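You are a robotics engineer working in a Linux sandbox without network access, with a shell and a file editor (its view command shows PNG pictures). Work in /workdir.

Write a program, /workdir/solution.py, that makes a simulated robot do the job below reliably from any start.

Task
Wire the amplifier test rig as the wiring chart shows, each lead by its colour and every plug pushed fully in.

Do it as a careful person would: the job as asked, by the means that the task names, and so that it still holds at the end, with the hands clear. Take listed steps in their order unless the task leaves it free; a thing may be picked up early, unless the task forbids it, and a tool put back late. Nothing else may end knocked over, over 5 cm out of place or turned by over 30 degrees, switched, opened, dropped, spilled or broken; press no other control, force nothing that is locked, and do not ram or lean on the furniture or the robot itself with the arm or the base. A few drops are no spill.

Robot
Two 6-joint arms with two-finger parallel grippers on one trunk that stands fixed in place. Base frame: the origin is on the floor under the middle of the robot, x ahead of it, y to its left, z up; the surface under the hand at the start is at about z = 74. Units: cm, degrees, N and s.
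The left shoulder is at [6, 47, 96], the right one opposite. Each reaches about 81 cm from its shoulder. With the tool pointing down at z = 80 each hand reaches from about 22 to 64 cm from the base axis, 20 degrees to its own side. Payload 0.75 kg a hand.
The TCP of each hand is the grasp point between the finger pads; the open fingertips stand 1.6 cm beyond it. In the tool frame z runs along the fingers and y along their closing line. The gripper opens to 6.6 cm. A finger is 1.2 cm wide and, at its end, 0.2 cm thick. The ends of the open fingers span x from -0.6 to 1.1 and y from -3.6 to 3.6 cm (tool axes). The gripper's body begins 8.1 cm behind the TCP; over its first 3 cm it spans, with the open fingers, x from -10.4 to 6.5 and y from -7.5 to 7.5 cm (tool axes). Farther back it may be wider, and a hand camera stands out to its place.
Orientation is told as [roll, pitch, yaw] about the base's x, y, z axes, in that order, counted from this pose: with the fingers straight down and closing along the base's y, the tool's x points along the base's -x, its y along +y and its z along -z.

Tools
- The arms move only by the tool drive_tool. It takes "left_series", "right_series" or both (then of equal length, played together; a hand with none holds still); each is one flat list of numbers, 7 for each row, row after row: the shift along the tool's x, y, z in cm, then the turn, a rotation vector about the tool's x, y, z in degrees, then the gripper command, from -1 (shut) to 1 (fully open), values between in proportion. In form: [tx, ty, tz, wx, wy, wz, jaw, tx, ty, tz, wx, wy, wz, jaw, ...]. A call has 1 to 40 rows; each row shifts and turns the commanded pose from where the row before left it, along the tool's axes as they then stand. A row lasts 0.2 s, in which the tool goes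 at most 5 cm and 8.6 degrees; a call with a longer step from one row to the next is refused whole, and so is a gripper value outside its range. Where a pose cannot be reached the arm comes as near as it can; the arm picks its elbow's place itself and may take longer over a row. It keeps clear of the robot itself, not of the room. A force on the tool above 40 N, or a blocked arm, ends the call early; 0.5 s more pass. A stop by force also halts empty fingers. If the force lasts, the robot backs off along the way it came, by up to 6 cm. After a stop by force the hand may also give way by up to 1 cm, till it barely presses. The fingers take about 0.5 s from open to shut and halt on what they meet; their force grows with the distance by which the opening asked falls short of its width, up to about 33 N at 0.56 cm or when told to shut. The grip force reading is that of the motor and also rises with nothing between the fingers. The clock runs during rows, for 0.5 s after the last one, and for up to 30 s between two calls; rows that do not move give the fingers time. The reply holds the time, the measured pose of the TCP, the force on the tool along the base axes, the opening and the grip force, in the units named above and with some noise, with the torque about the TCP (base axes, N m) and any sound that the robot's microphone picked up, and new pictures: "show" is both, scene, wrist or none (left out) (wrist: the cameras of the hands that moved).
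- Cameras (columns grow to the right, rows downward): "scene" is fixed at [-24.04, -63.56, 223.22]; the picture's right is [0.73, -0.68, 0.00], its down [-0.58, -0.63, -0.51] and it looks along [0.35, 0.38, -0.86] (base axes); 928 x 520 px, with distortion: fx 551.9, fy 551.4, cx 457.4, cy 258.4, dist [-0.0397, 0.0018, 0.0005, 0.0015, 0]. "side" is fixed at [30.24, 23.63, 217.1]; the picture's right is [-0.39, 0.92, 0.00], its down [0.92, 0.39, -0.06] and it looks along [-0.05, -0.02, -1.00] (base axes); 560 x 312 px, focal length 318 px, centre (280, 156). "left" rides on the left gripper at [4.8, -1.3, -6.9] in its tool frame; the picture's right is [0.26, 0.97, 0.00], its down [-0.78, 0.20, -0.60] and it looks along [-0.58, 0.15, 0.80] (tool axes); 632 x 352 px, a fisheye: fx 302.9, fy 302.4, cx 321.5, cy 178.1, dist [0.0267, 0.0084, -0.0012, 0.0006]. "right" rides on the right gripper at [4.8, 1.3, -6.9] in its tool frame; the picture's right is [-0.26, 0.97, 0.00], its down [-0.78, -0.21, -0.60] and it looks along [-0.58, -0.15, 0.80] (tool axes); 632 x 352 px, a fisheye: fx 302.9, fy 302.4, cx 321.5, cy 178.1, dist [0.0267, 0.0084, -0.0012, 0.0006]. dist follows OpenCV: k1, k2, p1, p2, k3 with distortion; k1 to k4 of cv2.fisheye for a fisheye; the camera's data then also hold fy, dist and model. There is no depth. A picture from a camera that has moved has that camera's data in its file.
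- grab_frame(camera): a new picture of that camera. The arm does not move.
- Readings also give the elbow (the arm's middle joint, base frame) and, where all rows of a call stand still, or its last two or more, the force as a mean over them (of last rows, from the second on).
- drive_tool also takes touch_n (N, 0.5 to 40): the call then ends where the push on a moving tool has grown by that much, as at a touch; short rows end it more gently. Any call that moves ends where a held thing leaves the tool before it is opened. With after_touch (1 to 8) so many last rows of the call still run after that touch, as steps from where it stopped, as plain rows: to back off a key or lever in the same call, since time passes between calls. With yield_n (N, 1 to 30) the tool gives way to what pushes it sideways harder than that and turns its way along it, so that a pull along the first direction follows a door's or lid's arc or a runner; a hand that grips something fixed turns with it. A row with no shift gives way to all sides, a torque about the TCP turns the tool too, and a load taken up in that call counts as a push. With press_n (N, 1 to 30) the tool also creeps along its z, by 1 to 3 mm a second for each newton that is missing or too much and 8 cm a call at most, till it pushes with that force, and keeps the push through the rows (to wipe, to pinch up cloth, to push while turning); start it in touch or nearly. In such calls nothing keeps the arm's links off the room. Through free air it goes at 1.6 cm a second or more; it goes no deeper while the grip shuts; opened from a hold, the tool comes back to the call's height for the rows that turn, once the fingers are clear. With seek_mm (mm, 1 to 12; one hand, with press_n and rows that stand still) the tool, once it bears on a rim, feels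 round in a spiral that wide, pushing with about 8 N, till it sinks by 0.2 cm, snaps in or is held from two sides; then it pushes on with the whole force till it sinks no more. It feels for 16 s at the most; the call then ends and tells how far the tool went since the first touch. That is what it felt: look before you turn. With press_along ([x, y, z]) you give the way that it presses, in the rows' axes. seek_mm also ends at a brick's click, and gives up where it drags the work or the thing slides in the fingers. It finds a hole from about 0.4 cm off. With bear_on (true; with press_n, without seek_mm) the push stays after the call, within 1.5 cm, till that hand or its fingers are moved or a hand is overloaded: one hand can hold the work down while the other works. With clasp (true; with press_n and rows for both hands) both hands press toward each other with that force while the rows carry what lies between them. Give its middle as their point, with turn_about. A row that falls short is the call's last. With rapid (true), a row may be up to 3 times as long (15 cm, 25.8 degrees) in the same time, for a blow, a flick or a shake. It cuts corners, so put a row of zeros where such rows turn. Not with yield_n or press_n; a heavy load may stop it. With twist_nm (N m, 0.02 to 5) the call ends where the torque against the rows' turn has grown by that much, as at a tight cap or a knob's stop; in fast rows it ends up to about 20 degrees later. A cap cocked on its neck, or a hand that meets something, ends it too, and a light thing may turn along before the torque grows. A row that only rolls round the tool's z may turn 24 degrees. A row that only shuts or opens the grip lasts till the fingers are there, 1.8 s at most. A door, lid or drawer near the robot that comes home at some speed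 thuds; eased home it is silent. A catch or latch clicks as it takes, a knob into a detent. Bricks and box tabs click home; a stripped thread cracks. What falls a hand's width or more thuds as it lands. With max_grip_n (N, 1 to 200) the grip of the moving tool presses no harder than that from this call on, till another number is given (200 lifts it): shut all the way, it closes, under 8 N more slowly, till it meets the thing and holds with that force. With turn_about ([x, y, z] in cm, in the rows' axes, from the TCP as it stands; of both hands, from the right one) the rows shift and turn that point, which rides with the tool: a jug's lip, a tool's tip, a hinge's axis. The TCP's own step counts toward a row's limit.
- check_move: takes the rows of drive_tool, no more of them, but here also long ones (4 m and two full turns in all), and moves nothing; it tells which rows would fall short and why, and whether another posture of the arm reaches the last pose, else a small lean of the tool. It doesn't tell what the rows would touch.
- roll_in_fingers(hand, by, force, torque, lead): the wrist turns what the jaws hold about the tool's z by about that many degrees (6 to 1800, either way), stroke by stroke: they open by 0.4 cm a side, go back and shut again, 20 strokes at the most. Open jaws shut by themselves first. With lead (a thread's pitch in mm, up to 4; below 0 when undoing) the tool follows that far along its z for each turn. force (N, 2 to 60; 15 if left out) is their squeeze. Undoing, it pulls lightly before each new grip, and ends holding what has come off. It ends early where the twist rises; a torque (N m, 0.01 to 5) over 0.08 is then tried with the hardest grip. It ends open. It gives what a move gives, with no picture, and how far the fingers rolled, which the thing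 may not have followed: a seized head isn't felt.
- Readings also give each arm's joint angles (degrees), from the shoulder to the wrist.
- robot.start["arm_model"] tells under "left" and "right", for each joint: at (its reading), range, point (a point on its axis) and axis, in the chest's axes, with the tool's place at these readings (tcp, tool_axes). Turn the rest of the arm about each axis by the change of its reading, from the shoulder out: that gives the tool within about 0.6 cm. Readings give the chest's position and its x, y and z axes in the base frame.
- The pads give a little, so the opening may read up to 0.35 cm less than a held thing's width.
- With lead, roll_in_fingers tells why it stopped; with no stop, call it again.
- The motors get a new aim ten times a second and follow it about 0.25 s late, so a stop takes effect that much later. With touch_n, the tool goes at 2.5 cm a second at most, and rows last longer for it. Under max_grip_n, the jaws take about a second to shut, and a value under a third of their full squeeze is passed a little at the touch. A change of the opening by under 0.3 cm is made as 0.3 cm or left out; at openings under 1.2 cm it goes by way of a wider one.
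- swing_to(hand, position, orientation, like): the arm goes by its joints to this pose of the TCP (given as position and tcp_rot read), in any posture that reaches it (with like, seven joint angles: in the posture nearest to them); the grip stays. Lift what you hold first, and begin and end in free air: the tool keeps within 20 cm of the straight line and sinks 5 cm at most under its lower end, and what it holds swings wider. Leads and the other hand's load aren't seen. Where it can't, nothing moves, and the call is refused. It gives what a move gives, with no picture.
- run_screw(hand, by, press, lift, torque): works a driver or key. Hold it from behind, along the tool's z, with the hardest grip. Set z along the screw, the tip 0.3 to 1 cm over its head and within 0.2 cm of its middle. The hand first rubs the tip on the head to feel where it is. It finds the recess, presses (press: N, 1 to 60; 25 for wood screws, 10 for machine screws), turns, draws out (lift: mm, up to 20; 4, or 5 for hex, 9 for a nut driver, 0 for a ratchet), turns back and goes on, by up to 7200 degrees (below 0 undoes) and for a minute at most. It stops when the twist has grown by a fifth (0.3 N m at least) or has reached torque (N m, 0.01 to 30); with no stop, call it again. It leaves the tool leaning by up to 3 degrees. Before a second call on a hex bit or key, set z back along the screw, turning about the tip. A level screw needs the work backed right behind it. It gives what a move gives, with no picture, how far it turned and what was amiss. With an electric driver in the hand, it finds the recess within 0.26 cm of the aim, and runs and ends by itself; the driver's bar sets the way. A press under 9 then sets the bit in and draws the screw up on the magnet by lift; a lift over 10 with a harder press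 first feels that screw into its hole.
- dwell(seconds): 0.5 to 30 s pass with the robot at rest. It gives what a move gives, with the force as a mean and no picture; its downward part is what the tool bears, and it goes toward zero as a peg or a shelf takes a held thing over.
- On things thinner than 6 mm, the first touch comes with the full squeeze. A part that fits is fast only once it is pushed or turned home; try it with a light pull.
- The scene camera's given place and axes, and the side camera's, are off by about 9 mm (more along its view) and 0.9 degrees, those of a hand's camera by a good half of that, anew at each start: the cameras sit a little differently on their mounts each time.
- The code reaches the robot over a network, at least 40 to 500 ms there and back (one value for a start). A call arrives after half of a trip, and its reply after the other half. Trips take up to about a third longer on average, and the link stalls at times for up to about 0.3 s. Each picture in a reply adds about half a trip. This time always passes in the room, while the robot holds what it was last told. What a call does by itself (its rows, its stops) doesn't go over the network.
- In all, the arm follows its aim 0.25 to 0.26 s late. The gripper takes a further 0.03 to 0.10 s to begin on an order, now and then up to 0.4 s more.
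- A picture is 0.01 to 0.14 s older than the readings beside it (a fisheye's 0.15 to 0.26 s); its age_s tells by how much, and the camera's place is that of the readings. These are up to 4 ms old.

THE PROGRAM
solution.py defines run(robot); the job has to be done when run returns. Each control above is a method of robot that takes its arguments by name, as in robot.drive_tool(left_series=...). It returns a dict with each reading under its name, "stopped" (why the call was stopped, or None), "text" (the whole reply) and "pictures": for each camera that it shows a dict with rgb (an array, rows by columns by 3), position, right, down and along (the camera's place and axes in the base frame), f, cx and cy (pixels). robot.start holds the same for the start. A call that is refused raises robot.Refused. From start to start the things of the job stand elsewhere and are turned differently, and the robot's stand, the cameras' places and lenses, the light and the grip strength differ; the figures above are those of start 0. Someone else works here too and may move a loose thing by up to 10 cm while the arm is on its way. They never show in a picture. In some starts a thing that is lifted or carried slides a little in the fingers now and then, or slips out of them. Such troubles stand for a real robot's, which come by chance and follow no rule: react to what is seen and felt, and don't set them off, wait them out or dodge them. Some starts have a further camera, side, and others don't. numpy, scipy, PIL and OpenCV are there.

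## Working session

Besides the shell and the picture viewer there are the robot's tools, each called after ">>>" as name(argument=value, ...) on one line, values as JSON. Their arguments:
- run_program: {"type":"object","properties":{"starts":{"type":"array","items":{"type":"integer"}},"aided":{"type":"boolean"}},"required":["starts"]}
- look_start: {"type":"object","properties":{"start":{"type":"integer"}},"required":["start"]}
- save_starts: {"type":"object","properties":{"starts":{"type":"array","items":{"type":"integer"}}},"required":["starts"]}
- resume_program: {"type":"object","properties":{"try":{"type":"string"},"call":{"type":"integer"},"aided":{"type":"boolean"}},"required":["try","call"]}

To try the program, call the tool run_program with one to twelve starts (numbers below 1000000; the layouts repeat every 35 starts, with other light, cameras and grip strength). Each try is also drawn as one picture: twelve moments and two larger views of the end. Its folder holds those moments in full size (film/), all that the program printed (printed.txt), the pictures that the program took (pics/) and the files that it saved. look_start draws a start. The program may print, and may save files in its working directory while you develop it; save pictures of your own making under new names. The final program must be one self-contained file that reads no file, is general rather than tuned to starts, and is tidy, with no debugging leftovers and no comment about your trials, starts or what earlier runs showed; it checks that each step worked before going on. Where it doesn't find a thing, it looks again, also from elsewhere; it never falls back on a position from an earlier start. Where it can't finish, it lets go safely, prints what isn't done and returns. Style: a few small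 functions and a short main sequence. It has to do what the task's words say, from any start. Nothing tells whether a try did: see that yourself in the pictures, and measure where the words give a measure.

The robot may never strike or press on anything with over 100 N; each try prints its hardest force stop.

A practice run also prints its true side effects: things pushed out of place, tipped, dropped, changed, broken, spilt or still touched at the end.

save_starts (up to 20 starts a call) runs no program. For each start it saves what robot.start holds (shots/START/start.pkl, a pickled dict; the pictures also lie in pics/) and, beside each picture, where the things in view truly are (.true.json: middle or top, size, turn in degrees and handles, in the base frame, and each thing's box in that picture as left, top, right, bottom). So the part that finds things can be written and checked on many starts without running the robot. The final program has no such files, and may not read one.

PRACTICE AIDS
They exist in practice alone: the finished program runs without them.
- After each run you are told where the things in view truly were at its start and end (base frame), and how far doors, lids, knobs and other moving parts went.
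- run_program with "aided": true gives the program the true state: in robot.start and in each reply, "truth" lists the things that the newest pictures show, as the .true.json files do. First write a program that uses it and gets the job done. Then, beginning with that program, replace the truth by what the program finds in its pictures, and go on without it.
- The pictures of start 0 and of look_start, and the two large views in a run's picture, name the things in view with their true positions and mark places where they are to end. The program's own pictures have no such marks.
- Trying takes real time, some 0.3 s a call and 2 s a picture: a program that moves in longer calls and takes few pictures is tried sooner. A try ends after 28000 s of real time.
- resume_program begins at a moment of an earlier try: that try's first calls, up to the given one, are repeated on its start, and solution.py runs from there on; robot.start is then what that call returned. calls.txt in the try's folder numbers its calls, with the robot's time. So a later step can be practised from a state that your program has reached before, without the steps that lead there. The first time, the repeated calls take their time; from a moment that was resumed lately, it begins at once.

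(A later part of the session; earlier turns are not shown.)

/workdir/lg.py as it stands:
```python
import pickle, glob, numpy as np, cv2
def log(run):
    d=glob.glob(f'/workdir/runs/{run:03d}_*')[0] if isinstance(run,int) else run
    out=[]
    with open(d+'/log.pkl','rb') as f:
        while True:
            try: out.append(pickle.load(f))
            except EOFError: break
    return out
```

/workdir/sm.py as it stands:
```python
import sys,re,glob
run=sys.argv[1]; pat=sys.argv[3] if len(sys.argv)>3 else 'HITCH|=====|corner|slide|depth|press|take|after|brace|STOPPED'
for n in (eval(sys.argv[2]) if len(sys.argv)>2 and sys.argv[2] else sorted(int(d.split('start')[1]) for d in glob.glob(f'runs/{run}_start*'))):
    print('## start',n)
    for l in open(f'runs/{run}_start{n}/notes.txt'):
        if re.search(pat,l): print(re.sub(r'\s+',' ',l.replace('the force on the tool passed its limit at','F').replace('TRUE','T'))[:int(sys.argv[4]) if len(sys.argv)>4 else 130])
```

>>> run_program(starts=[6,8,34,7,12,25,13,10,0,33,19,14], aided=true)

```text
start 6: the program ran to its end; ended at 985 s after 599 calls; force stops 1, the hardest at 40 N; side effects: none; picture: runs/042_start6/film.png
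truly, at the start (base frame, cm): patch lead middle [23.0, 62.9, 74.6]; banana plug middle [27.5, 52.8, 74.6], turned -149.0 degrees; banana plug middle [30.7, 54.8, 74.6], turned -149.0 degrees; patch lead middle [28.1, 71.1, 74.2]; banana plug middle [21.1, 62.1, 74.6], turned 152.0 degrees; banana plug middle [24.5, 60.3, 74.6], turned 152.0 degrees; patch lead middle [40.7, 72.9, 74.2]; banana plug middle [34.8, 63.2, 74.6], turned 158.0 degrees; banana plug middle [38.3, 61.8, 74.6], turned 158.0 degrees; patch lead middle [21.6, -74.7, 74.2]; jack plug middle [21.2, -65.3, 74.6], turned 9.0 degrees; jack plug middle [24.9, -64.7, 74.6], turned 9.0 degrees; patch lead middle [28.9, -72.9, 74.2]; banana plug middle [29.3, -61.6, 74.6], turned -12.0 degrees; banana plug middle [33.0, -62.3, 74.6], turned -12.0 degrees; patch lead middle [39.1, -70.2, 74.2]
truly, at the end (base frame, cm): patch lead middle [35.6, 25.3, 76.4]; banana plug middle [45.1, 29.9, 78.3], turned -90.0 degrees; banana plug middle [45.3, 20.6, 78.3], turned -90.0 degrees; patch lead middle [35.5, 13.9, 76.4]; banana plug middle [45.3, 9.2, 78.3], turned -90.0 degrees; banana plug middle [45.3, 16.6, 78.3], turned -90.0 degrees; patch lead middle [38.7, 19.9, 78.3]; banana plug middle [45.3, 34.3, 78.3], turned -89.0 degrees; banana plug middle [45.3, 5.6, 78.3], turned -91.0 degrees; patch lead middle [37.3, -6.3, 76.4]; jack plug middle [45.1, -14.6, 78.3], turned -90.0 degrees; jack plug middle [45.2, 1.4, 78.3], turned -89.0 degrees; patch lead middle [37.3, -13.8, 76.8]; banana plug middle [45.3, -24.9, 78.3], turned -90.0 degrees; banana plug middle [45.3, -2.8, 78.3], turned -90.0 degrees; patch lead middle [37.3, -17.6, 76.8]
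calls 599 sim 984.5 real 8089

start 8: the program ran to its end; ended at 823 s after 433 calls; force stops 1, the hardest at 48 N; side effects: rig was pushed out of place; wash tee was pushed out of place; picture: runs/042_start8/film.png
truly, at the start (base frame, cm): patch lead middle [32.8, 65.0, 74.2]; banana plug middle [25.0, 56.8, 74.6], turned 146.0 degrees; banana plug middle [28.1, 54.7, 74.6], turned 146.0 degrees; patch lead middle [26.5, 75.7, 74.2]; banana plug middle [20.3, 66.1, 74.6], turned 157.0 degrees; banana plug middle [23.8, 64.7, 74.6], turned 157.0 degrees; patch lead middle [37.9, 79.9, 74.2]; banana plug middle [35.2, 68.8, 74.6], turned 176.0 degrees; banana plug middle [39.0, 68.5, 74.6], turned 176.0 degrees; patch lead middle [23.5, -66.0, 74.2]; jack plug middle [20.6, -55.2, 74.6], turned 5.0 degrees; jack plug middle [24.4, -54.8, 74.6], turned 5.0 degrees; patch lead middle [30.3, -67.6, 74.2]; banana plug middle [28.4, -56.4, 74.6], turned 0.0 degrees; banana plug middle [32.2, -56.4, 74.6], turned 0.0 degrees; patch lead middle [38.4, -74.6, 74.2]
truly, at the end (base frame, cm): patch lead middle [33.5, 46.5, 75.3]; banana plug middle [45.9, 47.5, 78.3], turned -102.0 degrees; banana plug middle [26.9, 35.4, 74.6], turned 142.0 degrees; patch lead middle [32.9, 33.1, 76.5]; banana plug middle [41.6, 27.3, 78.3], turned -102.0 degrees; banana plug middle [43.2, 34.5, 78.3], turned -102.0 degrees; patch lead middle [35.1, 53.8, 74.8]; banana plug middle [40.0, 41.7, 74.6], turned -148.0 degrees; banana plug middle [46.0, 52.0, 78.2], turned -100.0 degrees; patch lead middle [23.5, -66.0, 74.2]; jack plug middle [20.6, -55.2, 74.6], turned 5.0 degrees; jack plug middle [24.4, -54.8, 74.6], turned 5.0 degrees; patch lead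 middle [30.3, -67.6, 74.2]; banana plug middle [28.4, -56.4, 74.6], turned 0.0 degrees; banana plug middle [32.2, -56.4, 74.6], turned 0.0 degrees; patch lead middle [38.4, -74.6, 74.2]
Not done: the red lead is not fully in 10A
calls 434 sim 822.3 real 7835

start 34: the program ran to its end; ended at 922 s after 572 calls; force stops 0; side effects: none; picture: runs/042_start34/film.png
truly, at the start (base frame, cm): patch lead middle [37.9, 65.3, 74.4]; banana plug middle [32.3, 55.6, 74.6], turned 158.0 degrees; banana plug middle [35.8, 54.2, 74.6], turned 158.0 degrees; patch lead middle [24.0, 82.4, 74.2]; banana plug middle [21.8, 71.2, 74.6], turned 179.0 degrees; banana plug middle [25.6, 71.2, 74.6], turned 179.0 degrees; patch lead middle [32.4, 78.4, 74.2]; banana plug middle [33.5, 67.1, 74.6], turned -165.0 degrees; banana plug middle [37.2, 68.1, 74.6], turned -165.0 degrees; patch lead middle [16.8, -73.7, 74.2]; jack plug middle [15.1, -62.5, 74.6], turned -10.0 degrees; jack plug middle [18.8, -63.1, 74.6], turned -10.0 degrees; patch lead middle [26.9, -66.8, 74.2]; banana plug middle [22.8, -56.1, 74.6], turned 11.0 degrees; banana plug middle [26.6, -55.4, 74.6], turned 11.0 degrees; patch lead middle [37.2, -70.5, 74.2]
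truly, at the end (base frame, cm): patch lead middle [30.7, 25.7, 76.2]; banana plug middle [40.4, 30.1, 78.3], turned -90.0 degrees; banana plug middle [40.3, 20.8, 78.3], turned -90.0 degrees; patch lead middle [30.7, 13.1, 76.3]; banana plug middle [40.3, 9.4, 78.3], turned -90.0 degrees; banana plug middle [40.4, 16.8, 78.3], turned -90.0 degrees; patch lead middle [33.2, 20.1, 78.0]; banana plug middle [40.4, 34.5, 78.3], turned -90.0 degrees; banana plug middle [40.3, 5.8, 78.3], turned -91.0 degrees; patch lead middle [32.1, -6.9, 76.1]; jack plug middle [40.2, 1.6, 78.3], turned -90.0 degrees; jack plug middle [40.2, -14.4, 78.3], turned -90.0 degrees; patch lead middle [32.6, -13.6, 76.6]; banana plug middle [40.2, -24.7, 78.3], turned -91.0 degrees; banana plug middle [40.3, -2.6, 78.3], turned -90.0 degrees; patch lead middle [32.3, -17.5, 76.8]
calls 572 sim 922.2 real 7004

start 7: the program ran to its end; ended at 769 s after 481 calls; force stops 4, the hardest at 40 N; side effects: none; picture: runs/042_start7/film.png
truly, at the start (base frame, cm): patch lead middle [27.5, 55.3, 74.2]; banana plug middle [24.8, 44.2, 74.6], turned 180.0 degrees; banana plug middle [28.6, 44.2, 74.6], turned 180.0 degrees; patch lead middle [17.3, 69.9, 74.1]; banana plug middle [20.4, 59.0, 74.6], turned -154.0 degrees; banana plug middle [23.9, 60.6, 74.6], turned -154.0 degrees; patch lead middle [46.0, 62.7, 74.2]; banana plug middle [38.1, 54.5, 74.6], turned 145.0 degrees; banana plug middle [41.2, 52.3, 74.6], turned 145.0 degrees; patch lead middle [22.6, -79.5, 74.2]; jack plug middle [21.4, -68.3, 74.6], turned -4.0 degrees; jack plug middle [25.2, -68.5, 74.6], turned -4.0 degrees; patch lead middle [30.8, -78.3, 74.2]; banana plug middle [29.4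, -67.0, 74.6], turned -3.0 degrees; banana plug middle [33.2, -67.1, 74.6], turned -3.0 degrees; patch lead middle [38.5, -81.3, 74.2]
truly, at the end (base frame, cm): patch lead middle [34.8, 15.1, 75.9]; banana plug middle [45.5, 19.2, 78.3], turned -91.0 degrees; banana plug middle [45.4, 9.9, 78.3], turned -91.0 degrees; patch lead middle [35.6, 2.9, 76.2]; banana plug middle [45.2, -1.5, 78.3], turned -91.0 degrees; banana plug middle [45.2, 5.9, 78.3], turned -91.0 degrees; patch lead middle [38.4, 9.2, 77.7]; banana plug middle [45.6, 23.5, 78.3], turned -90.0 degrees; banana plug middle [45.2, -5.1, 78.3], turned -91.0 degrees; patch lead middle [36.7, -17.0, 76.2]; jack plug middle [45.1, -9.3, 78.3], turned -91.0 degrees; jack plug middle [44.8, -25.3, 78.3], turned -91.0 degrees; patch lead middle [37.4, -24.4, 76.6]; banana plug middle [44.8, -35.6, 78.3], turned -91.0 degrees; banana plug middle [45.1, -13.6, 78.3], turned -90.0 degrees; patch lead middle [37.6, -28.2, 76.6]
calls 481 sim 769.4 real 5981

start 12: the program ran to its end; ended at 843 s after 518 calls; force stops 0; side effects: none; picture: runs/042_start12/film.png
truly, at the start (base frame, cm): patch lead middle [30.4, 62.2, 74.2]; banana plug middle [24.1, 52.7, 74.6], turned 156.0 degrees; banana plug middle [27.6, 51.2, 74.6], turned 156.0 degrees; patch lead middle [22.8, 71.0, 74.2]; banana plug middle [19.5, 60.1, 74.6], turned 173.0 degrees; banana plug middle [23.3, 59.6, 74.6], turned 173.0 degrees; patch lead middle [44.4, 67.2, 74.2]; banana plug middle [37.3, 58.3, 74.6], turned 151.0 degrees; banana plug middle [40.6, 56.5, 74.6], turned 151.0 degrees; patch lead middle [27.3, -78.5, 74.2]; jack plug middle [22.3, -68.4, 74.6], turned 17.0 degrees; jack plug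 middle [26.0, -67.3, 74.6], turned 17.0 degrees; patch lead middle [28.1, -71.4, 74.7]; banana plug middle [29.6, -60.2, 74.6], turned -18.0 degrees; banana plug middle [33.2, -61.4, 74.6], turned -18.0 degrees; patch lead middle [38.5, -76.3, 74.2]
truly, at the end (base frame, cm): patch lead middle [34.8, 19.7, 76.0]; banana plug middle [45.5, 24.1, 78.3], turned -91.0 degrees; banana plug middle [45.4, 14.8, 78.3], turned -91.0 degrees; patch lead middle [35.6, 8.0, 76.4]; banana plug middle [45.3, 3.4, 78.3], turned -91.0 degrees; banana plug middle [45.4, 10.8, 78.3], turned -91.0 degrees; patch lead middle [38.5, 14.2, 77.8]; banana plug middle [45.6, 28.5, 78.3], turned -90.0 degrees; banana plug middle [45.2, -0.2, 78.3], turned -91.0 degrees; patch lead middle [36.4, -12.2, 76.1]; jack plug middle [44.9, -20.4, 78.3], turned -91.0 degrees; jack plug middle [45.0, -4.4, 78.3], turned -90.0 degrees; patch lead middle [36.9, -19.5, 77.2]; banana plug middle [44.7, -30.7, 78.3], turned -91.0 degrees; banana plug middle [45.1, -8.6, 78.3], turned -90.0 degrees; patch lead middle [37.7, -23.3, 76.6]
calls 518 sim 842.7 real 7167

start 25: the program ran to its end; ended at 1127 s after 583 calls; force stops 1, the hardest at 40 N; side effects: none; picture: runs/042_start25/film.png
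truly, at the start (base frame, cm): patch lead middle [22.2, 67.0, 74.2]; banana plug middle [25.8, 56.2, 74.6], turned -152.0 degrees; banana plug middle [29.1, 57.9, 74.6], turned -152.0 degrees; patch lead middle [20.6, 80.8, 74.3]; banana plug middle [21.1, 69.4, 74.6], turned -168.0 degrees; banana plug middle [24.8, 70.2, 74.6], turned -168.0 degrees; patch lead middle [33.0, 65.8, 74.2]; banana plug middle [34.1, 54.5, 74.6], turned -165.0 degrees; banana plug middle [37.8, 55.5, 74.6], turned -165.0 degrees; patch lead middle [21.4, -71.4, 74.2]; jack plug middle [19.6, -60.3, 74.6], turned -1.0 degrees; jack plug middle [23.4, -60.4, 74.6], turned -1.0 degrees; patch lead middle [32.8, -69.6, 74.4]; banana plug middle [28.0, -59.1, 74.6], turned 17.0 degrees; banana plug middle [31.9, -58.4, 74.6], turned 11.0 degrees; patch lead middle [35.3, -66.4, 74.2]
truly, at the end (base frame, cm): patch lead middle [32.4, 33.5, 75.2]; banana plug middle [45.1, 29.1, 78.3], turned -90.0 degrees; patch lead middle [35.1, 12.5, 75.9]; banana plug middle [45.2, 15.8, 78.3], turned -90.0 degrees; banana plug middle [45.1, 8.4, 78.3], turned -91.0 degrees; patch lead middle [39.9, 19.1, 77.9]; banana plug middle [45.1, 4.8, 78.3], turned -91.0 degrees; banana plug middle [45.2, 33.5, 78.3], turned -89.0 degrees; patch lead middle [36.8, -6.7, 76.1]; jack plug middle [45.0, 0.6, 78.3], turned -90.0 degrees; jack plug middle [45.0, -15.4, 78.3], turned -90.0 degrees; patch lead middle [37.1, -14.6, 76.7]; banana plug middle [45.0, -25.7, 78.3], turned -91.0 degrees; banana plug middle [45.1, -3.6, 78.3], turned -90.0 degrees; patch lead middle [37.2, -18.4, 76.8]; banana plug middle [45.0, -29.7, 78.3], turned -91.0 degrees
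Not done: the red lead is not fully in 10A
calls 583 sim 1126.8 real 7897

start 13: the program ran to its end; ended at 887 s after 488 calls; force stops 2, the hardest at 40 N; side effects: none; picture: runs/042_start13/film.png
truly, at the start (base frame, cm): patch lead middle [40.4, 61.4, 74.2]; banana plug middle [36.1, 50.9, 74.6], turned 167.0 degrees; banana plug middle [39.8, 50.1, 74.6], turned 167.0 degrees; patch lead middle [22.6, 66.8, 74.2]; banana plug middle [25.0, 55.7, 74.6], turned -158.0 degrees; banana plug middle [28.6, 57.1, 74.6], turned -158.0 degrees; patch lead middle [46.4, 70.1, 74.2]; banana plug middle [44.7, 58.8, 74.6], turned -179.0 degrees; banana plug middle [48.5, 58.9, 74.6], turned -179.0 degrees; patch lead middle [30.3, -74.1, 74.2]; jack plug middle [27.9, -63.9, 74.6], turned 18.0 degrees; jack plug middle [31.5, -62.7, 74.6], turned 18.0 degrees; patch lead middle [33.0, -80.1, 74.4]; banana plug middle [33.1, -69.5, 74.6], turned -9.0 degrees; banana plug middle [36.9, -70.2, 74.6], turned -9.0 degrees; patch lead middle [36.3, -74.5, 74.2]
truly, at the end (base frame, cm): patch lead middle [40.3, 19.9, 76.2]; banana plug middle [50.3, 24.2, 78.3], turned -90.0 degrees; banana plug middle [50.2, 14.9, 78.3], turned -91.0 degrees; patch lead middle [40.1, 7.4, 76.0]; banana plug middle [50.2, 10.9, 78.3], turned -90.0 degrees; banana plug middle [50.2, 3.5, 78.3], turned -91.0 degrees; patch lead middle [43.1, 14.3, 77.9]; banana plug middle [50.3, 28.6, 78.3], turned -90.0 degrees; banana plug middle [50.1, -0.1, 78.3], turned -91.0 degrees; patch lead middle [41.4, -12.5, 76.2]; jack plug middle [49.8, -20.3, 78.3], turned -91.0 degrees; jack plug middle [50.0, -4.3, 78.3], turned -90.0 degrees; patch lead middle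 [42.2, -20.2, 77.1]; banana plug middle [49.8, -30.6, 78.3], turned -91.0 degrees; banana plug middle [50.0, -8.5, 78.3], turned -90.0 degrees; patch lead middle [43.6, -23.1, 76.9]
calls 488 sim 886.6 real 6883

start 10: the program ran to its end; ended at 482 s after 239 calls; force stops 0; side effects: wash tee was pushed out of place; rig is still touched; wash tee is still touched; picture: runs/042_start10/film.png
truly, at the start (base frame, cm): patch lead middle [49.3, 62.9, 74.4]; banana plug middle [41.4, 54.8, 74.6], turned 145.0 degrees; banana plug middle [44.5, 52.6, 74.6], turned 145.0 degrees; patch lead middle [25.1, 63.3, 74.2]; banana plug middle [27.4, 52.2, 74.6], turned -159.0 degrees; banana plug middle [30.9, 53.6, 74.6], turned -159.0 degrees; patch lead middle [39.8, 79.9, 74.2]; banana plug middle [39.6, 68.5, 74.6], turned -172.0 degrees; banana plug middle [43.4, 69.1, 74.6], turned -172.0 degrees; patch lead middle [26.1, -71.0, 74.2]; jack plug middle [26.1, -59.7, 74.6], turned -10.0 degrees; jack plug middle [29.9, -60.4, 74.6], turned -10.0 degrees; patch lead middle [36.8, -71.7, 74.2]; banana plug middle [34.3, -60.6, 74.6], turned 3.0 degrees; banana plug middle [38.1, -60.4, 74.6], turned 3.0 degrees; patch lead middle [43.5, -71.3, 74.2]
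truly, at the end (base frame, cm): patch lead middle [37.6, 43.3, 77.4]; banana plug middle [38.2, 29.8, 78.3], turned -92.0 degrees; patch lead middle [27.7, 13.3, 76.0]; banana plug middle [37.9, 16.5, 78.3], turned -91.0 degrees; banana plug middle [37.7, 9.1, 78.3], turned -92.0 degrees; patch lead middle [39.8, 79.9, 74.2]; banana plug middle [43.4, 69.1, 74.6], turned -172.0 degrees; patch lead middle [26.1, -71.0, 74.2]; jack plug middle [26.1, -59.7, 74.6], turned -10.0 degrees; jack plug middle [29.9, -60.4, 74.6], turned -10.0 degrees; patch lead middle [36.8, -71.7, 74.2]; banana plug middle [34.3, -60.6, 74.6], turned 3.0 degrees; banana plug middle [38.1, -60.4, 74.6], turned 3.0 degrees; patch lead middle [43.5, -71.3, 74.2]; banana plug middle [41.6, -60.2, 74.6], turned 0.0 degrees; banana plug middle [45.4, -60.2, 74.6], turned 0.0 degrees
calls 240 sim 481.6 real 7512

start 0: the program ran to its end; ended at 616 s after 476 calls; force stops 1, the hardest at 44 N; side effects: rig is still touched; rig red lead is still touched; picture: runs/042_start0/film.png
truly, at the start (base frame, cm): patch lead middle [36.1, 70.9, 74.2]; banana plug middle [36.5, 59.5, 74.6], turned -168.0 degrees; banana plug middle [40.2, 60.3, 74.6], turned -168.0 degrees; patch lead middle [23.2, 85.1, 74.2]; banana plug middle [26.0, 74.1, 74.6], turned -156.0 degrees; banana plug middle [29.4, 75.7, 74.6], turned -156.0 degrees; patch lead middle [32.1, 69.8, 74.4]; banana plug middle [29.0, 58.7, 74.6], turned 178.0 degrees; banana plug middle [32.8, 58.6, 74.6], turned 178.0 degrees; patch lead middle [34.0, -70.1, 74.2]; jack plug middle [35.7, -60.9, 74.6], turned 8.0 degrees; jack plug middle [39.5, -60.4, 74.6], turned 8.0 degrees; patch lead middle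 [25.6, -58.8, 74.2]; banana plug middle [24.3, -47.5, 74.6], turned -3.0 degrees; banana plug middle [28.1, -47.7, 74.6], turned -3.0 degrees; patch lead middle [43.2, -60.8, 74.2]
truly, at the end (base frame, cm): patch lead middle [28.2, 28.7, 76.1]; banana plug middle [37.6, 24.9, 78.3], turned -91.0 degrees; patch lead middle [27.5, 17.7, 76.0]; banana plug middle [37.5, 20.9, 78.3], turned -90.0 degrees; banana plug middle [37.5, 13.5, 78.3], turned -91.0 degrees; patch lead middle [23.9, 40.3, 69.4]; patch lead middle [34.0, -70.1, 74.2]; jack plug middle [35.7, -60.9, 74.6], turned 8.0 degrees; jack plug middle [39.5, -60.4, 74.6], turned 8.0 degrees; patch lead middle [25.6, -58.8, 74.2]; banana plug middle [24.3, -47.5, 74.6], turned -3.0 degrees; banana plug middle [28.1, -47.7, 74.6], turned -3.0 degrees; patch lead middle [43.2, -60.8, 74.2]; banana plug middle [41.2, -49.6, 74.6], turned 0.0 degrees; banana plug middle [45.0, -49.6, 74.6], turned 0.0 degrees; amplifier test rig middle [43.7, 6.9, 78.8], turned -91.0 degrees
calls 477 sim 616.1 real 4461

start 33: the program ran to its end; ended at 354 s after 184 calls; force stops 0; side effects: none; picture: runs/042_start33/film.png
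truly, at the start (base frame, cm): patch lead middle [34.2, 90.7, 74.2]; banana plug middle [32.7, 79.4, 74.6], turned -178.0 degrees; banana plug middle [36.5, 79.5, 74.6], turned -178.0 degrees; patch lead middle [40.3, 76.8, 74.2]; banana plug middle [34.2, 67.2, 74.6], turned 157.0 degrees; banana plug middle [37.7, 65.7, 74.6], turned 157.0 degrees; patch lead middle [51.5, 87.6, 74.2]; banana plug middle [46.1, 77.5, 74.6], turned 161.0 degrees; banana plug middle [49.7, 76.3, 74.6], turned 161.0 degrees; patch lead middle [30.2, -57.1, 74.2]; jack plug middle [28.4, -46.0, 74.6], turned 0.0 degrees; jack plug middle [32.2, -46.0, 74.6], turned 0.0 degrees; patch lead middle [40.9, -61.7, 74.4]; banana plug middle [34.1, -52.8, 74.6], turned 24.0 degrees; banana plug middle [37.4, -50.8, 74.6], turned 22.0 degrees; patch lead middle [43.3, -61.5, 74.4]
truly, at the end (base frame, cm): patch lead middle [34.2, 90.7, 74.2]; banana plug middle [32.7, 79.4, 74.6], turned -178.0 degrees; banana plug middle [36.5, 79.5, 74.6], turned -178.0 degrees; patch lead middle [37.7, 35.1, 75.0]; banana plug middle [52.1, 26.4, 78.4], turned -106.0 degrees; banana plug middle [33.1, 52.1, 74.6], turned 7.0 degrees; patch lead middle [51.5, 87.6, 74.2]; banana plug middle [46.1, 77.5, 74.6], turned 161.0 degrees; banana plug middle [49.7, 76.3, 74.6], turned 161.0 degrees; patch lead middle [30.2, -57.1, 74.2]; jack plug middle [28.4, -46.0, 74.6], turned 0.0 degrees; jack plug middle [32.2, -46.0, 74.6], turned 0.0 degrees; patch lead middle [40.9, -61.7, 74.4]; banana plug middle [34.1, -52.8, 74.6], turned 24.0 degrees; banana plug middle [37.4, -50.8, 74.6], turned 22.0 degrees; patch lead middle [43.3, -61.5, 74.4]
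Not done: the yellow lead is not fully in COM
calls 185 sim 353.9 real 4121

start 19: the program ran to its end; ended at 878 s after 542 calls; force stops 3, the hardest at 40 N; side effects: none; picture: runs/042_start19/film.png
truly, at the start (base frame, cm): patch lead middle [35.1, 56.2, 74.2]; banana plug middle [36.9, 44.9, 74.6], turned -161.0 degrees; banana plug middle [40.5, 46.1, 74.6], turned -161.0 degrees; patch lead middle [27.0, 59.5, 74.2]; banana plug middle [28.5, 48.3, 74.6], turned -163.0 degrees; banana plug middle [32.1, 49.4, 74.6], turned -163.0 degrees; patch lead middle [41.0, 67.1, 74.2]; banana plug middle [40.3, 55.7, 74.6], turned -174.0 degrees; banana plug middle [44.1, 56.1, 74.6], turned -174.0 degrees; patch lead middle [32.4, -73.5, 74.2]; jack plug middle [35.3, -66.0, 74.6], turned 13.0 degrees; jack plug middle [39.0, -65.2, 74.6], turned 13.0 degrees; patch lead middle [35.9, -84.5, 74.3]; banana plug middle [34.0, -74.1, 74.6], turned 6.0 degrees; banana plug middle [37.8, -73.7, 74.6], turned 6.0 degrees; patch lead middle [42.8, -83.2, 74.2]
truly, at the end (base frame, cm): patch lead middle [30.8, 15.6, 76.2]; banana plug middle [40.9, 19.7, 78.3], turned -92.0 degrees; banana plug middle [40.6, 10.4, 78.3], turned -92.0 degrees; patch lead middle [30.3, 2.2, 75.8]; banana plug middle [40.4, 6.4, 78.3], turned -92.0 degrees; banana plug middle [40.2, -1.0, 78.3], turned -93.0 degrees; patch lead middle [33.4, 9.9, 77.9]; banana plug middle [41.1, 24.0, 78.3], turned -92.0 degrees; banana plug middle [40.0, -4.6, 78.3], turned -93.0 degrees; patch lead middle [30.9, -15.6, 76.7]; jack plug middle [39.1, -24.8, 78.3], turned -92.0 degrees; jack plug middle [39.7, -8.8, 78.3], turned -92.0 degrees; patch lead middle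 [31.5, -23.8, 77.3]; banana plug middle [38.7, -35.1, 78.3], turned -92.0 degrees; banana plug middle [39.7, -13.0, 78.3], turned -92.0 degrees; patch lead middle [31.8, -27.5, 76.7]
Not done: the rig is lost from sight
calls 542 sim 877.7 real 6648

start 14: the program ran to its end; ended at 962 s after 564 calls; force stops 1, the hardest at 40 N; side effects: none; picture: runs/042_start14/film.png
truly, at the start (base frame, cm): patch lead middle [34.5, 77.1, 74.4]; banana plug middle [37.9, 66.2, 74.6], turned -151.0 degrees; banana plug middle [41.2, 68.1, 74.6], turned -159.0 degrees; patch lead middle [31.0, 84.0, 74.3]; banana plug middle [31.2, 72.6, 74.6], turned -174.0 degrees; banana plug middle [35.4, 73.6, 74.6], turned -163.0 degrees; patch lead middle [46.7, 88.6, 74.2]; banana plug middle [40.2, 79.3, 74.6], turned 154.0 degrees; banana plug middle [43.6, 77.7, 74.6], turned 154.0 degrees; patch lead middle [34.6, -55.8, 74.2]; jack plug middle [34.3, -46.5, 74.6], turned 21.0 degrees; jack plug middle [37.9, -45.1, 74.6], turned 21.0 degrees; patch lead middle [22.3, -52.3, 74.2]; banana plug middle [25.1, -41.2, 74.6], turned -24.0 degrees; banana plug middle [28.6, -42.8, 74.6], turned -24.0 degrees; patch lead middle [35.4, -63.9, 74.2]
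truly, at the end (base frame, cm): patch lead middle [40.0, 36.1, 76.2]; banana plug middle [49.9, 40.7, 78.3], turned -90.0 degrees; banana plug middle [50.1, 31.4, 78.3], turned -90.0 degrees; patch lead middle [40.0, 23.7, 76.0]; banana plug middle [50.0, 27.4, 78.3], turned -90.0 degrees; banana plug middle [50.1, 20.0, 78.3], turned -90.0 degrees; patch lead middle [42.9, 30.7, 78.0]; banana plug middle [49.9, 45.1, 78.4], turned -89.0 degrees; banana plug middle [50.1, 16.4, 78.3], turned -90.0 degrees; patch lead middle [42.0, 3.9, 76.1]; jack plug middle [50.0, -3.8, 78.3], turned -90.0 degrees; jack plug middle [49.9, 12.2, 78.3], turned -89.0 degrees; patch lead middle [42.5, -3.0, 76.4]; banana plug middle [50.1, -14.1, 78.3], turned -90.0 degrees; banana plug middle [50.1, 8.0, 78.3], turned -89.0 degrees; patch lead middle [42.4, -6.9, 76.7]
calls 564 sim 961.9 real 8573
```

```bash
cd /workdir; python sm.py 042 "" "HITCH|STOPPED|heard: (?!snap)" 150 | sed 's/stopped in row/row/; s/(the readings.*//; s/connect>//' | awk '{k=$3 $4 $5 $6 $7 $8 $9 $10 $11 $12; if (k!=p || /start/) print; p=k}' | head -170
```

```text
## start 0
188 t338 STOPPED row 5 (left hand): the held thing left the tool; the commanded pose is now the measured one 
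188 t338 HITCH the arm was stopped @ plug_in>press_from_behind>press>bear>drive 
219 t399 HITCH no loose black plug was found @ fetch 
246 t434 HITCH a place is out of reach @ fetch>look_closely>choose_grip>first_lean 
267 t446 HITCH the black plug is not where it was seen @ fetch>look_closely 
267 t446 HITCH no loose black plug was found @ fetch 
292 t478 HITCH a place is out of reach @ fetch>look_closely>choose_grip>first_lean 
313 t490 HITCH the black plug is not where it was seen @ fetch>look_closely 
327 t499 HITCH a place is out of reach @ fetch>look_closely>choose_grip>first_lean 
363 t521 STOPPED row 1 (left hand): F 44 N 
363 t521 HITCH the arm was stopped @ fetch>take>set_jaws>drive 
364 t522 HITCH the plug was missed @ fetch>take 
387 t539 HITCH the black plug is not where it was seen @ fetch>look_closely 
387 t539 HITCH no loose black plug was found @ fetch 
414 t574 HITCH a place is out of reach @ fetch>look_closely>choose_grip>first_lean 
435 t586 HITCH the black plug is not where it was seen @ fetch>look_closely 
449 t595 HITCH a place is out of reach @ fetch>look_closely>choose_grip>first_lean 
476 t616 HITCH the plug was missed @ fetch>take 
476 t616 HITCH no loose black plug was found @ fetch 
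## start 6
114 t200 STOPPED row 1 (left hand): F 40 N 
114 t200 HITCH the arm was stopped @ fetch>take>set_jaws>drive 
## start 7
431 t687 STOPPED row 4 (right hand): F 40 N 
431 t687 HITCH the arm was stopped @ slide_rig>shove>move>drive 
435 t692 HITCH the rig is not in sight @ slide_rig>locate_rig>sight_rig 
442 t705 STOPPED row 3 (right hand): F 40 N 
442 t705 HITCH the arm was stopped @ slide_rig>shove>move>drive 
446 t710 HITCH the rig is not in sight @ slide_rig>locate_rig>sight_rig 
454 t724 STOPPED row 3 (right hand): F 40 N 
454 t724 HITCH the arm was stopped @ slide_rig>shove>move>drive 
458 t729 HITCH the rig is not in sight @ slide_rig>locate_rig>sight_rig 
465 t744 STOPPED row 7 (right hand): F 40 N 
465 t744 HITCH the arm was stopped @ slide_rig>shove>move>drive 
## start 8
207 t385 HITCH no loose red plug was found @ fetch 
407 t768 HITCH the rig is not in sight @ plug_in>press_from_behind>move_grip>sight_rig 
411 t777 STOPPED row 4 (left hand): F 48 N 
411 t777 HITCH the arm was stopped @ put_down>go>move>drive 
419 t790 HITCH the rig is not in sight @ locate_rig>sight_rig 
422 t800 HITCH the rig is lost from sight @ locate_rig 
433 t822 HITCH the rig is not in sight @ slide_rig>locate_rig>sight_rig 
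## start 10
173 t338 HITCH the red plug is not where it was seen @ fetch>look_closely 
209 t418 HITCH no loose red plug was found @ fetch 
220 t440 HITCH the red plug is not where it was seen @ fetch>look_closely 
## start 12
## start 13
79 t153 STOPPED row 1 (left hand): F 40 N 
79 t153 HITCH the arm was stopped @ fetch>take>set_jaws>drive 
382 t692 STOPPED row 2 (left hand): F 40 N 
382 t692 HITCH the arm was stopped @ plug_in>press>bear>drive 
## start 14
307 t526 STOPPED row 4 (left hand): F 40 N 
307 t526 HITCH the arm was stopped @ brace>hook_over>go>move>drive 
## start 19
98 t169 HITCH the plug is not in its socket @ plug_in>press_from_behind 
107 t188 TEXT heard: thud 
164 t278 STOPPED row 4 (right hand): F 40 N 
164 t278 HITCH the arm was stopped @ brace>hook_over>go>move>drive 
173 t292 STOPPED row 1 (right hand): F 40 N 
173 t292 HITCH the arm was stopped @ brace>bear>drive 
534 t862 STOPPED row 6 (right hand): F 40 N 
534 t862 HITCH the arm was stopped @ slide_rig>shove>move>drive 
538 t866 HITCH the rig is not in sight @ slide_rig>locate_rig>sight_rig 
541 t875 HITCH the rig is lost from sight @ slide_rig>locate_rig 
## start 25
17 t49 STOPPED row 3 (left hand): F 40 N 
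17 t49 HITCH the arm was stopped @ slide_rig>shove>move>drive 
161 t314 HITCH no loose red plug was found @ fetch 
## start 33
154 t284 HITCH a place is out of reach @ slide_rig>shove>contact>first_lean 
165 t310 HITCH the rig could not be moved @ slide_rig 
167 t314 HITCH a place is out of reach @ slide_rig>shove>contact>first_lean 
178 t340 HITCH the rig could not be moved @ slide_rig 
180 t344 HITCH a place is out of reach @ slide_rig>shove>contact>first_lean 
## start 34
293 t486 HITCH a place is out of reach @ fetch>look_closely>choose_grip>first_lean 
```

```bash
cd /workdir && python sm.py 042 "[33]" "=====|slide|shoved|brace|take|present|before|depth|press|behind|after|carried" 165 | head -90
```

```text
## start 33
9 t29 slide miss [12.32 11.68] 11.94 
17 t46 shoved [20. 2. -3.] [24. 3. -1.] 
20 t51 slide miss [0.75 0.41] 12.15 
27 t64 brace 28.18 [-0.09 -0.05 0.07] [10. 0. 21.] [70. 23. 28.] 
28 t66 ===== yellow COM 15 [36.04 68.76 74.55] -112.00 T d[ 0.38 -1.12 0.05] yaw-1 tilt90 
36 t80 take 1.04 table 73.86 held-plug [ 0.19 -0.08 -0.14 0. 0. -0.25] T d[ 0.41 -1. 0.19] yaw1 tilt90 
42 t91 TEXT taken 
42 t91 carried THINGS b(33,79,75) b(36,80,75) b(36,32,84) b(32,58,75) b(46,78,75) b(50,76,75) j(28,-46,75) j(32,-46,75) b(34,-53,75) b(37,-51,75) 
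43 t95 present [0.13 0.03 0.02] lean 14.51 15.35 T d[-0.22 0.12 0.03] yaw1 tilt91 
55 t114 before COM 0 0 [-4.97 0. 0.01] T d[-0.17 0.19 0.01] yaw0 tilt90 
58 t119 press 18 False [ 0.18 -0.03 -0.03] F [-13. 1. 4.] [-0. -1. 0.] [ 11.58 -14.21 6.65] 
59 t120 depth -3.52 -3.42 False 123.34 [40.17 12.04] -0.43 T d[-0.21 0.26 0.04] yaw0 tilt91 
60 t122 press 24 False [0.54 0.03 0.04] F [-16. 4. 1.] [ 1. -0. 0.] [ 11.73 -14.25 6.68] 
61 t124 press 30 False [1.35 0.09 0.15] F [-16. 4. -1.] [ 3. -1. -0.] [ 12.04 -14.48 6.73] 
63 t126 depth -3.45 -3.42 False 123.08 [41.18 12.11] -1.76 T d[-0.22 0.17 -0.09] yaw1 tilt90 
69 t138 behind (1.95, 0) 0.59 [-1.62 0.16 0.04] [41.22 12.1 ] -1.59 
69 t138 brace 28.18 [-0.25 -0.08 0.27] [ 2. -0. -0.] [70. 23. 29.] 
70 t140 press 18 False [ 0.22 -0.08 0.05] F [-10. 1. -2.] [ 3. -0. 1.] [ 11.32 -14.33 6.81] 
71 t141 press 27 False [ 0.85 -0.02 0.18] F [-10. 1. -7.] [9. 3. 0.] [ 11.57 -14.37 6.9 ] 
72 t143 press 34 False [1.62 0.12 0.34] F [-15. 4. -8.] [14. 7. -0.] [ 11.88 -14.46 6.99] 
78 t154 behind (0, 0) 1.04 [-0.08 -0.08 -0.07] [42.27 12.28] -3.66 
79 t156 press 24 False [0.44 0.02 0.1 ] F [-17. 5. -2.] [10. 3. 1.] [ 11.36 -14.39 7.06] 
80 t158 press 30 False [0.95 0.09 0.16] F [-20. 5. -7.] [10. 3. -0.] [ 11.52 -14.47 7.11] 
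81 t159 press 35 False [1.59 0.19 0.22] F [-18. 5. -10.] [11. 2. -0.] [ 11.67 -14.55 7.15] 
83 t162 depth -3.50 -3.39 False 118.55 [43.46 12.39] -5.73 T d[-0.15 0.2 -0.12] yaw-0 tilt88 
89 t172 behind (1.95, 0) 0.41 [-1.95 0.11 -0.07] [43.44 12.4 ] -5.83 
89 t172 brace 28.18 [-0.47 -0.13 0.7 ] [10. 2. -1.] [70. 24. 28.] 
90 t174 press 18 False [ 0.11 -0.08 0.03] F [-17. 5. 1.] [11. 2. -0.] [ 11.1 -14.37 7.24] 
91 t176 press 27 False [ 0.59 -0.15 0.15] F [-18. 5. -3.] [11. 1. -0.] [ 11.26 -14.48 7.26] 
92 t178 press 34 False [ 1.21 -0.05 0.28] F [-20. 7. -9.] [12. 1. -0.] [ 11.44 -14.56 7.29] 
93 t179 press 40 False [2.02 0.02 0.46] F [-20. 8. -10.] [13. 1. 0.] [ 11.65 -14.66 7.4 ] 
99 t190 behind (0, 0) 1.04 [ 0.18 -0.02 0.09] [44.72 12.5 ] -8.52 
100 t192 press 24 False [ 0.45 -0.14 0.09] F [-16. 4. -1.] [12. -1. 0.] [ 11.05 -14.47 7.45] 
101 t194 press 30 False [ 1.02 -0.17 0.13] F [-16. 5. -5.] [12. -1. 1.] [ 11.23 -14.59 7.5 ] 
102 t196 press 35 False [ 1.57 -0.15 0.18] F [-22. 8. -8.] [12. -2. 2.] [ 11.35 -14.62 7.52] 
104 t199 depth -3.25 -3.29 False 111.52 [45.83 12.43] -10.54 T d[-0.47 0.19 -0.23] yaw0 tilt88 
110 t209 behind (1.95, 0) 0.52 [-1.94 0.14 -0.01] [45.83 12.42] -10.58 
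110 t209 brace 28.18 [-0.84 -0.11 1.06] [11. -2. 2.] [70. 23. 27.] 
111 t211 press 18 False [ 0.16 -0.1 0.02] F [-11. 2. -1.] [13. -2. -0.] [ 10.74 -14.35 7.59] 
112 t212 press 27 False [ 0.43 -0.19 0.12] F [-22. 7. -1.] [13. -1. 0.] [ 10.87 -14.42 7.59] 
113 t214 press 34 False [ 0.88 -0.16 0.16] F [-23. 9. -9.] [13. -3. 2.] [ 10.98 -14.48 7.65] 
114 t215 press 40 False [ 1.72 -0.11 0.32] F [-21. 8. -10.] [13. -3. 2.] [ 11.19 -14.55 7.71] 
120 t225 behind (0, 0) 1.04 [0.04 0.02 0.06] [46.88 12.4 ] -13.02 
121 t227 press 24 False [ 0.18 -0.07 0.06] F [-23. 8. -1.] [14. -3. 0.] [ 10.69 -14.3 7.72] 
122 t229 press 30 False [ 0.53 -0.12 0.14] F [-26. 9. -2.] [14. -3. 1.] [ 10.81 -14.35 7.69] 
123 t230 press 35 False [ 1.07 -0.15 0.18] F [-23. 9. -9.] [13. -4. 2.] [ 10.89 -14.42 7.75] 
124 t232 press 40 False [ 1.74 -0.11 0.22] F [-22. 9. -10.] [14. -4. 2.] [ 10.88 -14.4 7.8 ] 
126 t235 depth -3.17 -3.16 False 103.69 [48.26 12.43] -16.15 T d[-0.49 0.24 -0.2 ] yaw-0 tilt88 
132 t246 behind (1.95, 0) 0.55 [-1.82 -0.07 0.01] [48.28 12.43] -16.18 
139 t258 brace 28.18 [ 3.99 -0.75 5.58] [ 8. 7. -2.] [68. 3. 22.] 
140 t260 press 18 False [ 0.35 -0.08 0.08] F [-7. 1. -1.] [ 7. 6. -1.] [ 15.49 -14.98 12.07] 
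141 t261 press 27 False [ 0.93 -0.07 0.25] F [-17. 6. -7.] [ 6. 5. -1.] [ 15.48 -15. 12.06] 
142 t263 press 34 False [ 1.79 -0.14 0.57] F [-16. 7. -8.] [ 5. 4. -2.] [ 15.49 -15.02 12.04] 
148 t273 behind (0, 0) 1.04 [ 0.01 -0.04 0.01] [49.56 12.28] -18.09 
152 t279 after COM [49.61 12.32 74. ] -17.92 T d[-0.97 0.19 0.16] yaw2 tilt89 
152 t279 slide miss [20.72 -0.82] 12.32 
154 t284 HITCH a place is out of reach @ connect>slide_rig>shove>contact>first_lean 
155 t286 slide miss [20.88 -0.82] 12.25 
156 t289 HITCH a place is out of reach @ connect>slide_rig>shove>contact>first_lean 
157 t291 slide miss [20.85 -0.75] 12.27 
158 t294 HITCH a place is out of reach @ connect>slide_rig>shove>contact>first_lean 
159 t296 slide miss [20.86 -0.72] 12.28 
160 t298 HITCH a place is out of reach @ connect>slide_rig>shove>contact>first_lean 
161 t301 slide miss [20.84 -0.8 ] 12.30 
162 t303 HITCH a place is out of reach @ connect>slide_rig>shove>contact>first_lean 
163 t305 slide miss [20.81 -0.78] 12.30 
164 t308 HITCH a place is out of reach @ connect>slide_rig>shove>contact>first_lean 
165 t310 HITCH the rig could not be moved @ connect>slide_rig 
166 t312 slide miss [20.84 -0.8 ] 12.27 
167 t314 HITCH a place is out of reach @ connect>slide_rig>shove>contact>first_lean 
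168 t317 slide miss [20.85 -0.83] 12.29 
169 t319 HITCH a place is out of reach @ connect>slide_rig>shove>contact>first_lean 
170 t321 slide miss [20.84 -0.73] 12.30 
171 t324 HITCH a place is out of reach @ connect>slide_rig>shove>contact>first_lean 
172 t326 slide miss [20.89 -0.86] 12.21 
173 t328 HITCH a place is out of reach @ connect>slide_rig>shove>contact>first_lean 
174 t331 slide miss [20.85 -0.82] 12.31 
175 t333 HITCH a place is out of reach @ connect>slide_rig>shove>contact>first_lean 
176 t336 slide miss [20.85 -0.88] 12.28 
177 t338 HITCH a place is out of reach @ connect>slide_rig>shove>contact>first_lean 
178 t340 HITCH the rig could not be moved @ connect>slide_rig 
179 t342 slide miss [20.84 -0.84] 12.30 
180 t344 HITCH a place is out of reach @ connect>slide_rig>shove>contact>first_lean 
181 t347 slide miss [20.85 -0.77] 12.31 
182 t349 HITCH a place is out of reach @ connect>slide_rig>shove>contact>first_lean 
183 t352 slide miss [20.84 -0.77] 12.30 
184 t354 HITCH a place is out of reach @ connect>slide_rig>shove>contact>first_lean 
```

View /workdir/runs/042_start6/film.png

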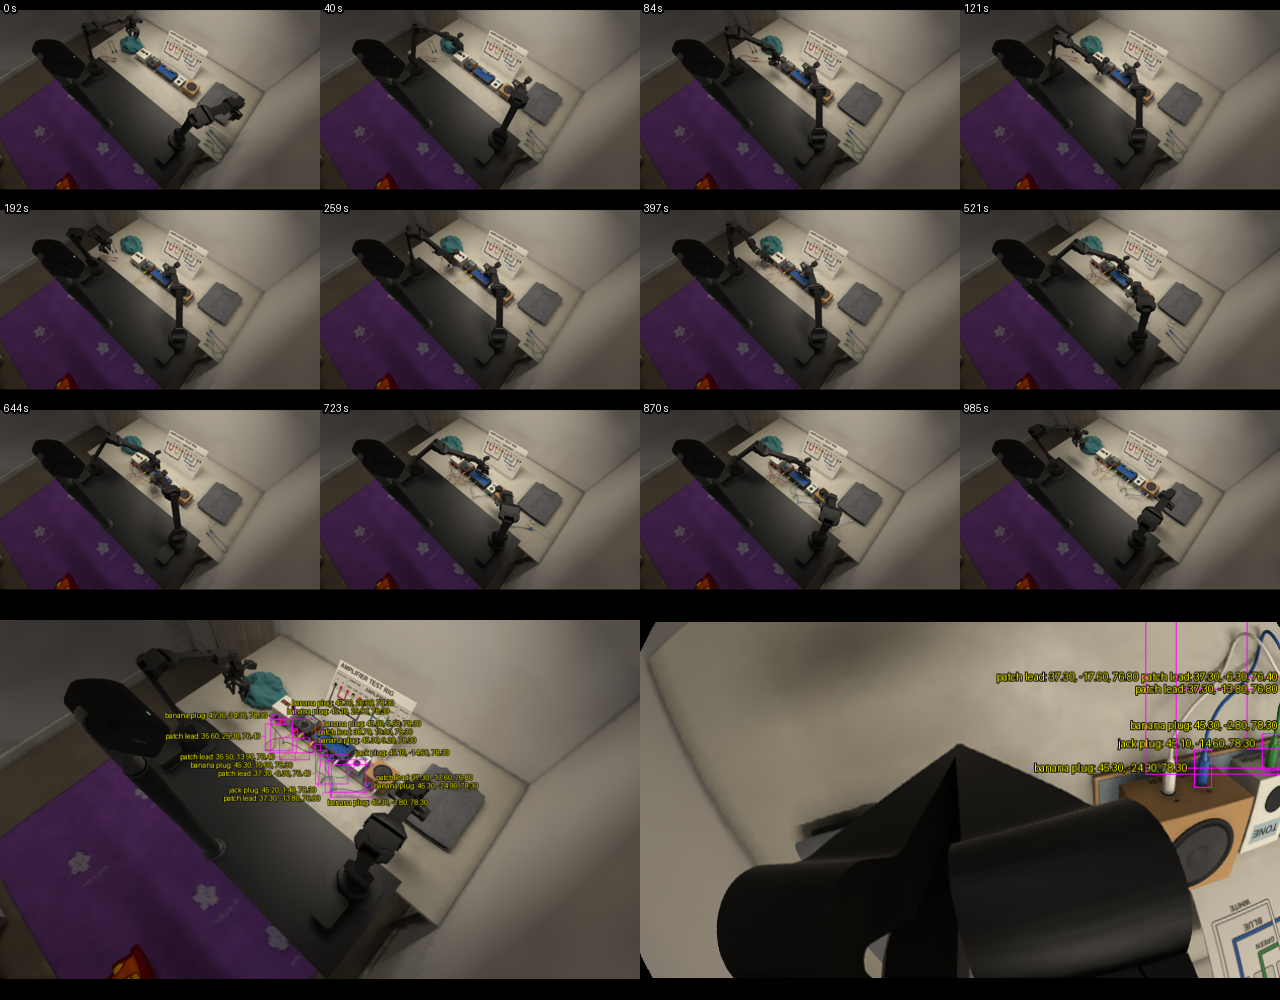

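```bash
cd /workdir && cat > tr.py <<'E'
"""tr.py RUN START a b side: readings per call"""
from lg import *
import sys
L=log(f'runs/{sys.argv[1]}_start{sys.argv[2]}'); s=sys.argv[5]
for i in range(int(sys.argv[3]),int(sys.argv[4])+1):
    n,kw,r=L[i]
    if s+'_position' in r: print(i,n[:5],''.join(k[0] for k in kw if k.endswith('series')),np.round(r[s+'_position'],1),np.round(r[s+'_tcp_rot']),'F',np.round(r[s+'_ft_force']),'q',np.delete(r[s+'_joint angles'],2),'w',r[s+'_gripper_width'],r.get('heard') or '','STOP'*bool(r.get('stopped')))
E
python tr.py 042 33 21 44 right; python sm.py 042 "[33]" "." 200 | awk '$1>=21 && $1<=28' | grep -v "cand\|rigfit"
```

```text
21 drive l [ 52.4 -20.8  87.8] [ 21. -24.  -8.] F [ 0. -0. -8.] q [28.  24.1 98.4  9.1 26.7 24.4] w 0.0  
22 drive r [50.  -6.7 86.3] [ 33. -14.  -9.] F [-14. -11.   2.] q [38.1 35.8 82.7 26.7 30.6 23. ] w 0.0  
23 drive r [51.4 -2.6 82.4] [ 33. -14.  -9.] F [-15. -13.   4.] q [40.8 46.3 71.1 22.7 30.3 28.8] w 0.0  
24 drive r [51.5 -1.7 80.8] [ 34. -15.  -9.] F [-17. -16.  14.] q [41.5 48.7 70.3 24.2 27.9 28.2] w 0.0  
25 drive r [51.2 -1.6 80.7] [ 33. -15.  -8.] F [13.  6. 15.] q [41.7 48.7 70.2 23.8 28.4 26.9] w 0.0  
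26 drive r [51.1 -1.6 80.7] [ 33. -16.  -7.] F [13.  3. 17.] q [41.8 48.7 70.2 23.6 28.5 26.6] w 0.0  
27 drive r [51.1 -1.6 80.7] [ 33. -15.  -7.] F [10.  0. 21.] q [41.8 48.7 70.3 23.5 28.4 26.9] w 0.0  
28 drive l [51.  -1.4 80.9] [ 33. -16.  -7.] F [-3. -2. -0.] q [42.  48.6 70.  23.3 28.8 27.1] w 0.0  
29 drive l [51.  -1.4 80.9] [ 33. -16.  -7.] F [-3. -2.  0.] q [42.  48.6 70.  23.3 28.8 27.1] w 0.0  
30 drive l [51.  -1.4 80.9] [ 33. -16.  -7.] F [-2. -2.  0.] q [41.9 48.6 70.  23.3 28.8 27.1] w 0.0  
31 drive l [51.  -1.4 80.9] [ 33. -16.  -7.] F [-3. -2.  1.] q [41.9 48.6 70.  23.3 28.8 27.1] w 0.0  
32 drive l [51.  -1.5 80.9] [ 33. -16.  -7.] F [-1. -2.  0.] q [41.9 48.6 70.  23.3 28.8 27.1] w 0.0  
33 drive l [51.  -1.5 80.9] [ 33. -15.  -7.] F [-1. -1.  1.] q [41.9 48.6 70.  23.3 28.9 27.1] w 0.0  
34 drive l [51.  -1.5 80.9] [ 33. -15.  -7.] F [-1. -1.  0.] q [41.9 48.6 69.9 23.3 28.9 27.1] w 0.0  
35 drive l [51.  -1.5 80.9] [ 33. -15.  -7.] F [-2. -1.  1.] q [41.9 48.6 69.9 23.2 28.9 27.1] w 0.0  
36 drive l [51.  -1.5 80.9] [ 33. -15.  -7.] F [-2. -1. -0.] q [41.9 48.6 69.9 23.2 28.9 27.1] w 0.0  
37 drive l [51.  -1.5 80.9] [ 33. -15.  -7.] F [-2. -1.  0.] q [41.9 48.6 69.9 23.2 28.9 27.1] w 0.0  
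38 drive l [51.  -1.5 80.9] [ 33. -15.  -7.] F [-1. -2.  0.] q [41.9 48.6 69.9 23.2 28.9 27.1] w 0.0  
39 drive l [51.  -1.5 80.8] [ 33. -15.  -7.] F [-1. -1.  1.] q [41.9 48.6 69.9 23.2 28.9 27.1] w 0.0  
40 drive l [51.  -1.5 80.8] [ 33. -15.  -7.] F [-1. -1.  1.] q [41.9 48.7 69.9 23.2 28.9 27.1] w 0.0  
41 drive l [51.  -1.5 80.8] [ 33. -15.  -7.] F [-1. -1.  0.] q [41.9 48.7 69.9 23.2 28.9 27.1] w 0.0  
43 drive l [51.  -1.5 80.8] [ 33. -15.  -7.] F [-2. -0.  1.] q [41.9 48.7 69.9 23.2 28.9 27.1] w 0.0  
44 drive l [51.  -1.5 80.8] [ 33. -15.  -7.] F [-1. -0.  1.] q [41.8 48.7 69.9 23.2 28.9 27.1] w 0.0  
21 t54 move l [29.6 69.9 95.3 0. 15.5 -0.4] err [-0.42 -0.03 -0.69 0.01 0.5 -0.42] w 6.55 F [-9. -8. -3.] lag [ 0.1 -0.5 2. 0. -1.5 0.1] v 4 
22 t56 move r [ 50.5 -7.2 86.2 33.5 -13.5 -9.3] err [-0.16 -0.1 -0.77 -0.55 0.76 0.31] w 0.00 F [-14. -11. 2.] lag [-0.3 0.6 0.5 -0.4 0.1 -0. ] v 4 
23 t57 move r [ 52. -3.1 82.3 33.2 -13.8 -9.3] err [-0.21 -0.03 -0.72 -0.86 0.52 0.15] w 0.00 F [-15. -13. 4.] lag [-0.1 0.6 0.3 -0.4 0.7 0.5] v 2 
24 t59 move r [ 52. -2.3 80.7 34.2 -14. -10.1] err [ 0.01 -0.18 0.21 0.04 0.16 -0.33] w 0.00 F [-17. -16. 14.] lag [-0.4 -0.5 1. -0.6 0.4 0.6] v 1 
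25 t61 bear r [ -7. 0. -10.] [51.7 -2.18 80.61] F [13. 6. 15.] 
26 t62 bear r [-10. 0. -14.] [51.59 -2.14 80.57] F [13. 3. 17.] 
27 t64 bear r [-13. 0. -18.] [51.58 -2.15 80.57] F [10. 0. 21.] 
27 t64 brace 28.18 [-0.09 -0.05 0.07] [10. 0. 21.] [70. 23. 28.] 
28 t66 move l [30. 69.6 95.7 -0.5 14.9 -0.6] err [ 0. -0.31 -0.33 -0.47 -0.08 -0.46] w 6.55 F [ 4. 4. -5.] lag [-0. 1.1 1.3 -0.1 -0.8 -0. ] v 4 
28 t66 ===== yellow COM 15 [36.04 68.76 74.55] -112.00 T d[ 0.38 -1.12 0.05] yaw-1 tilt90 
```

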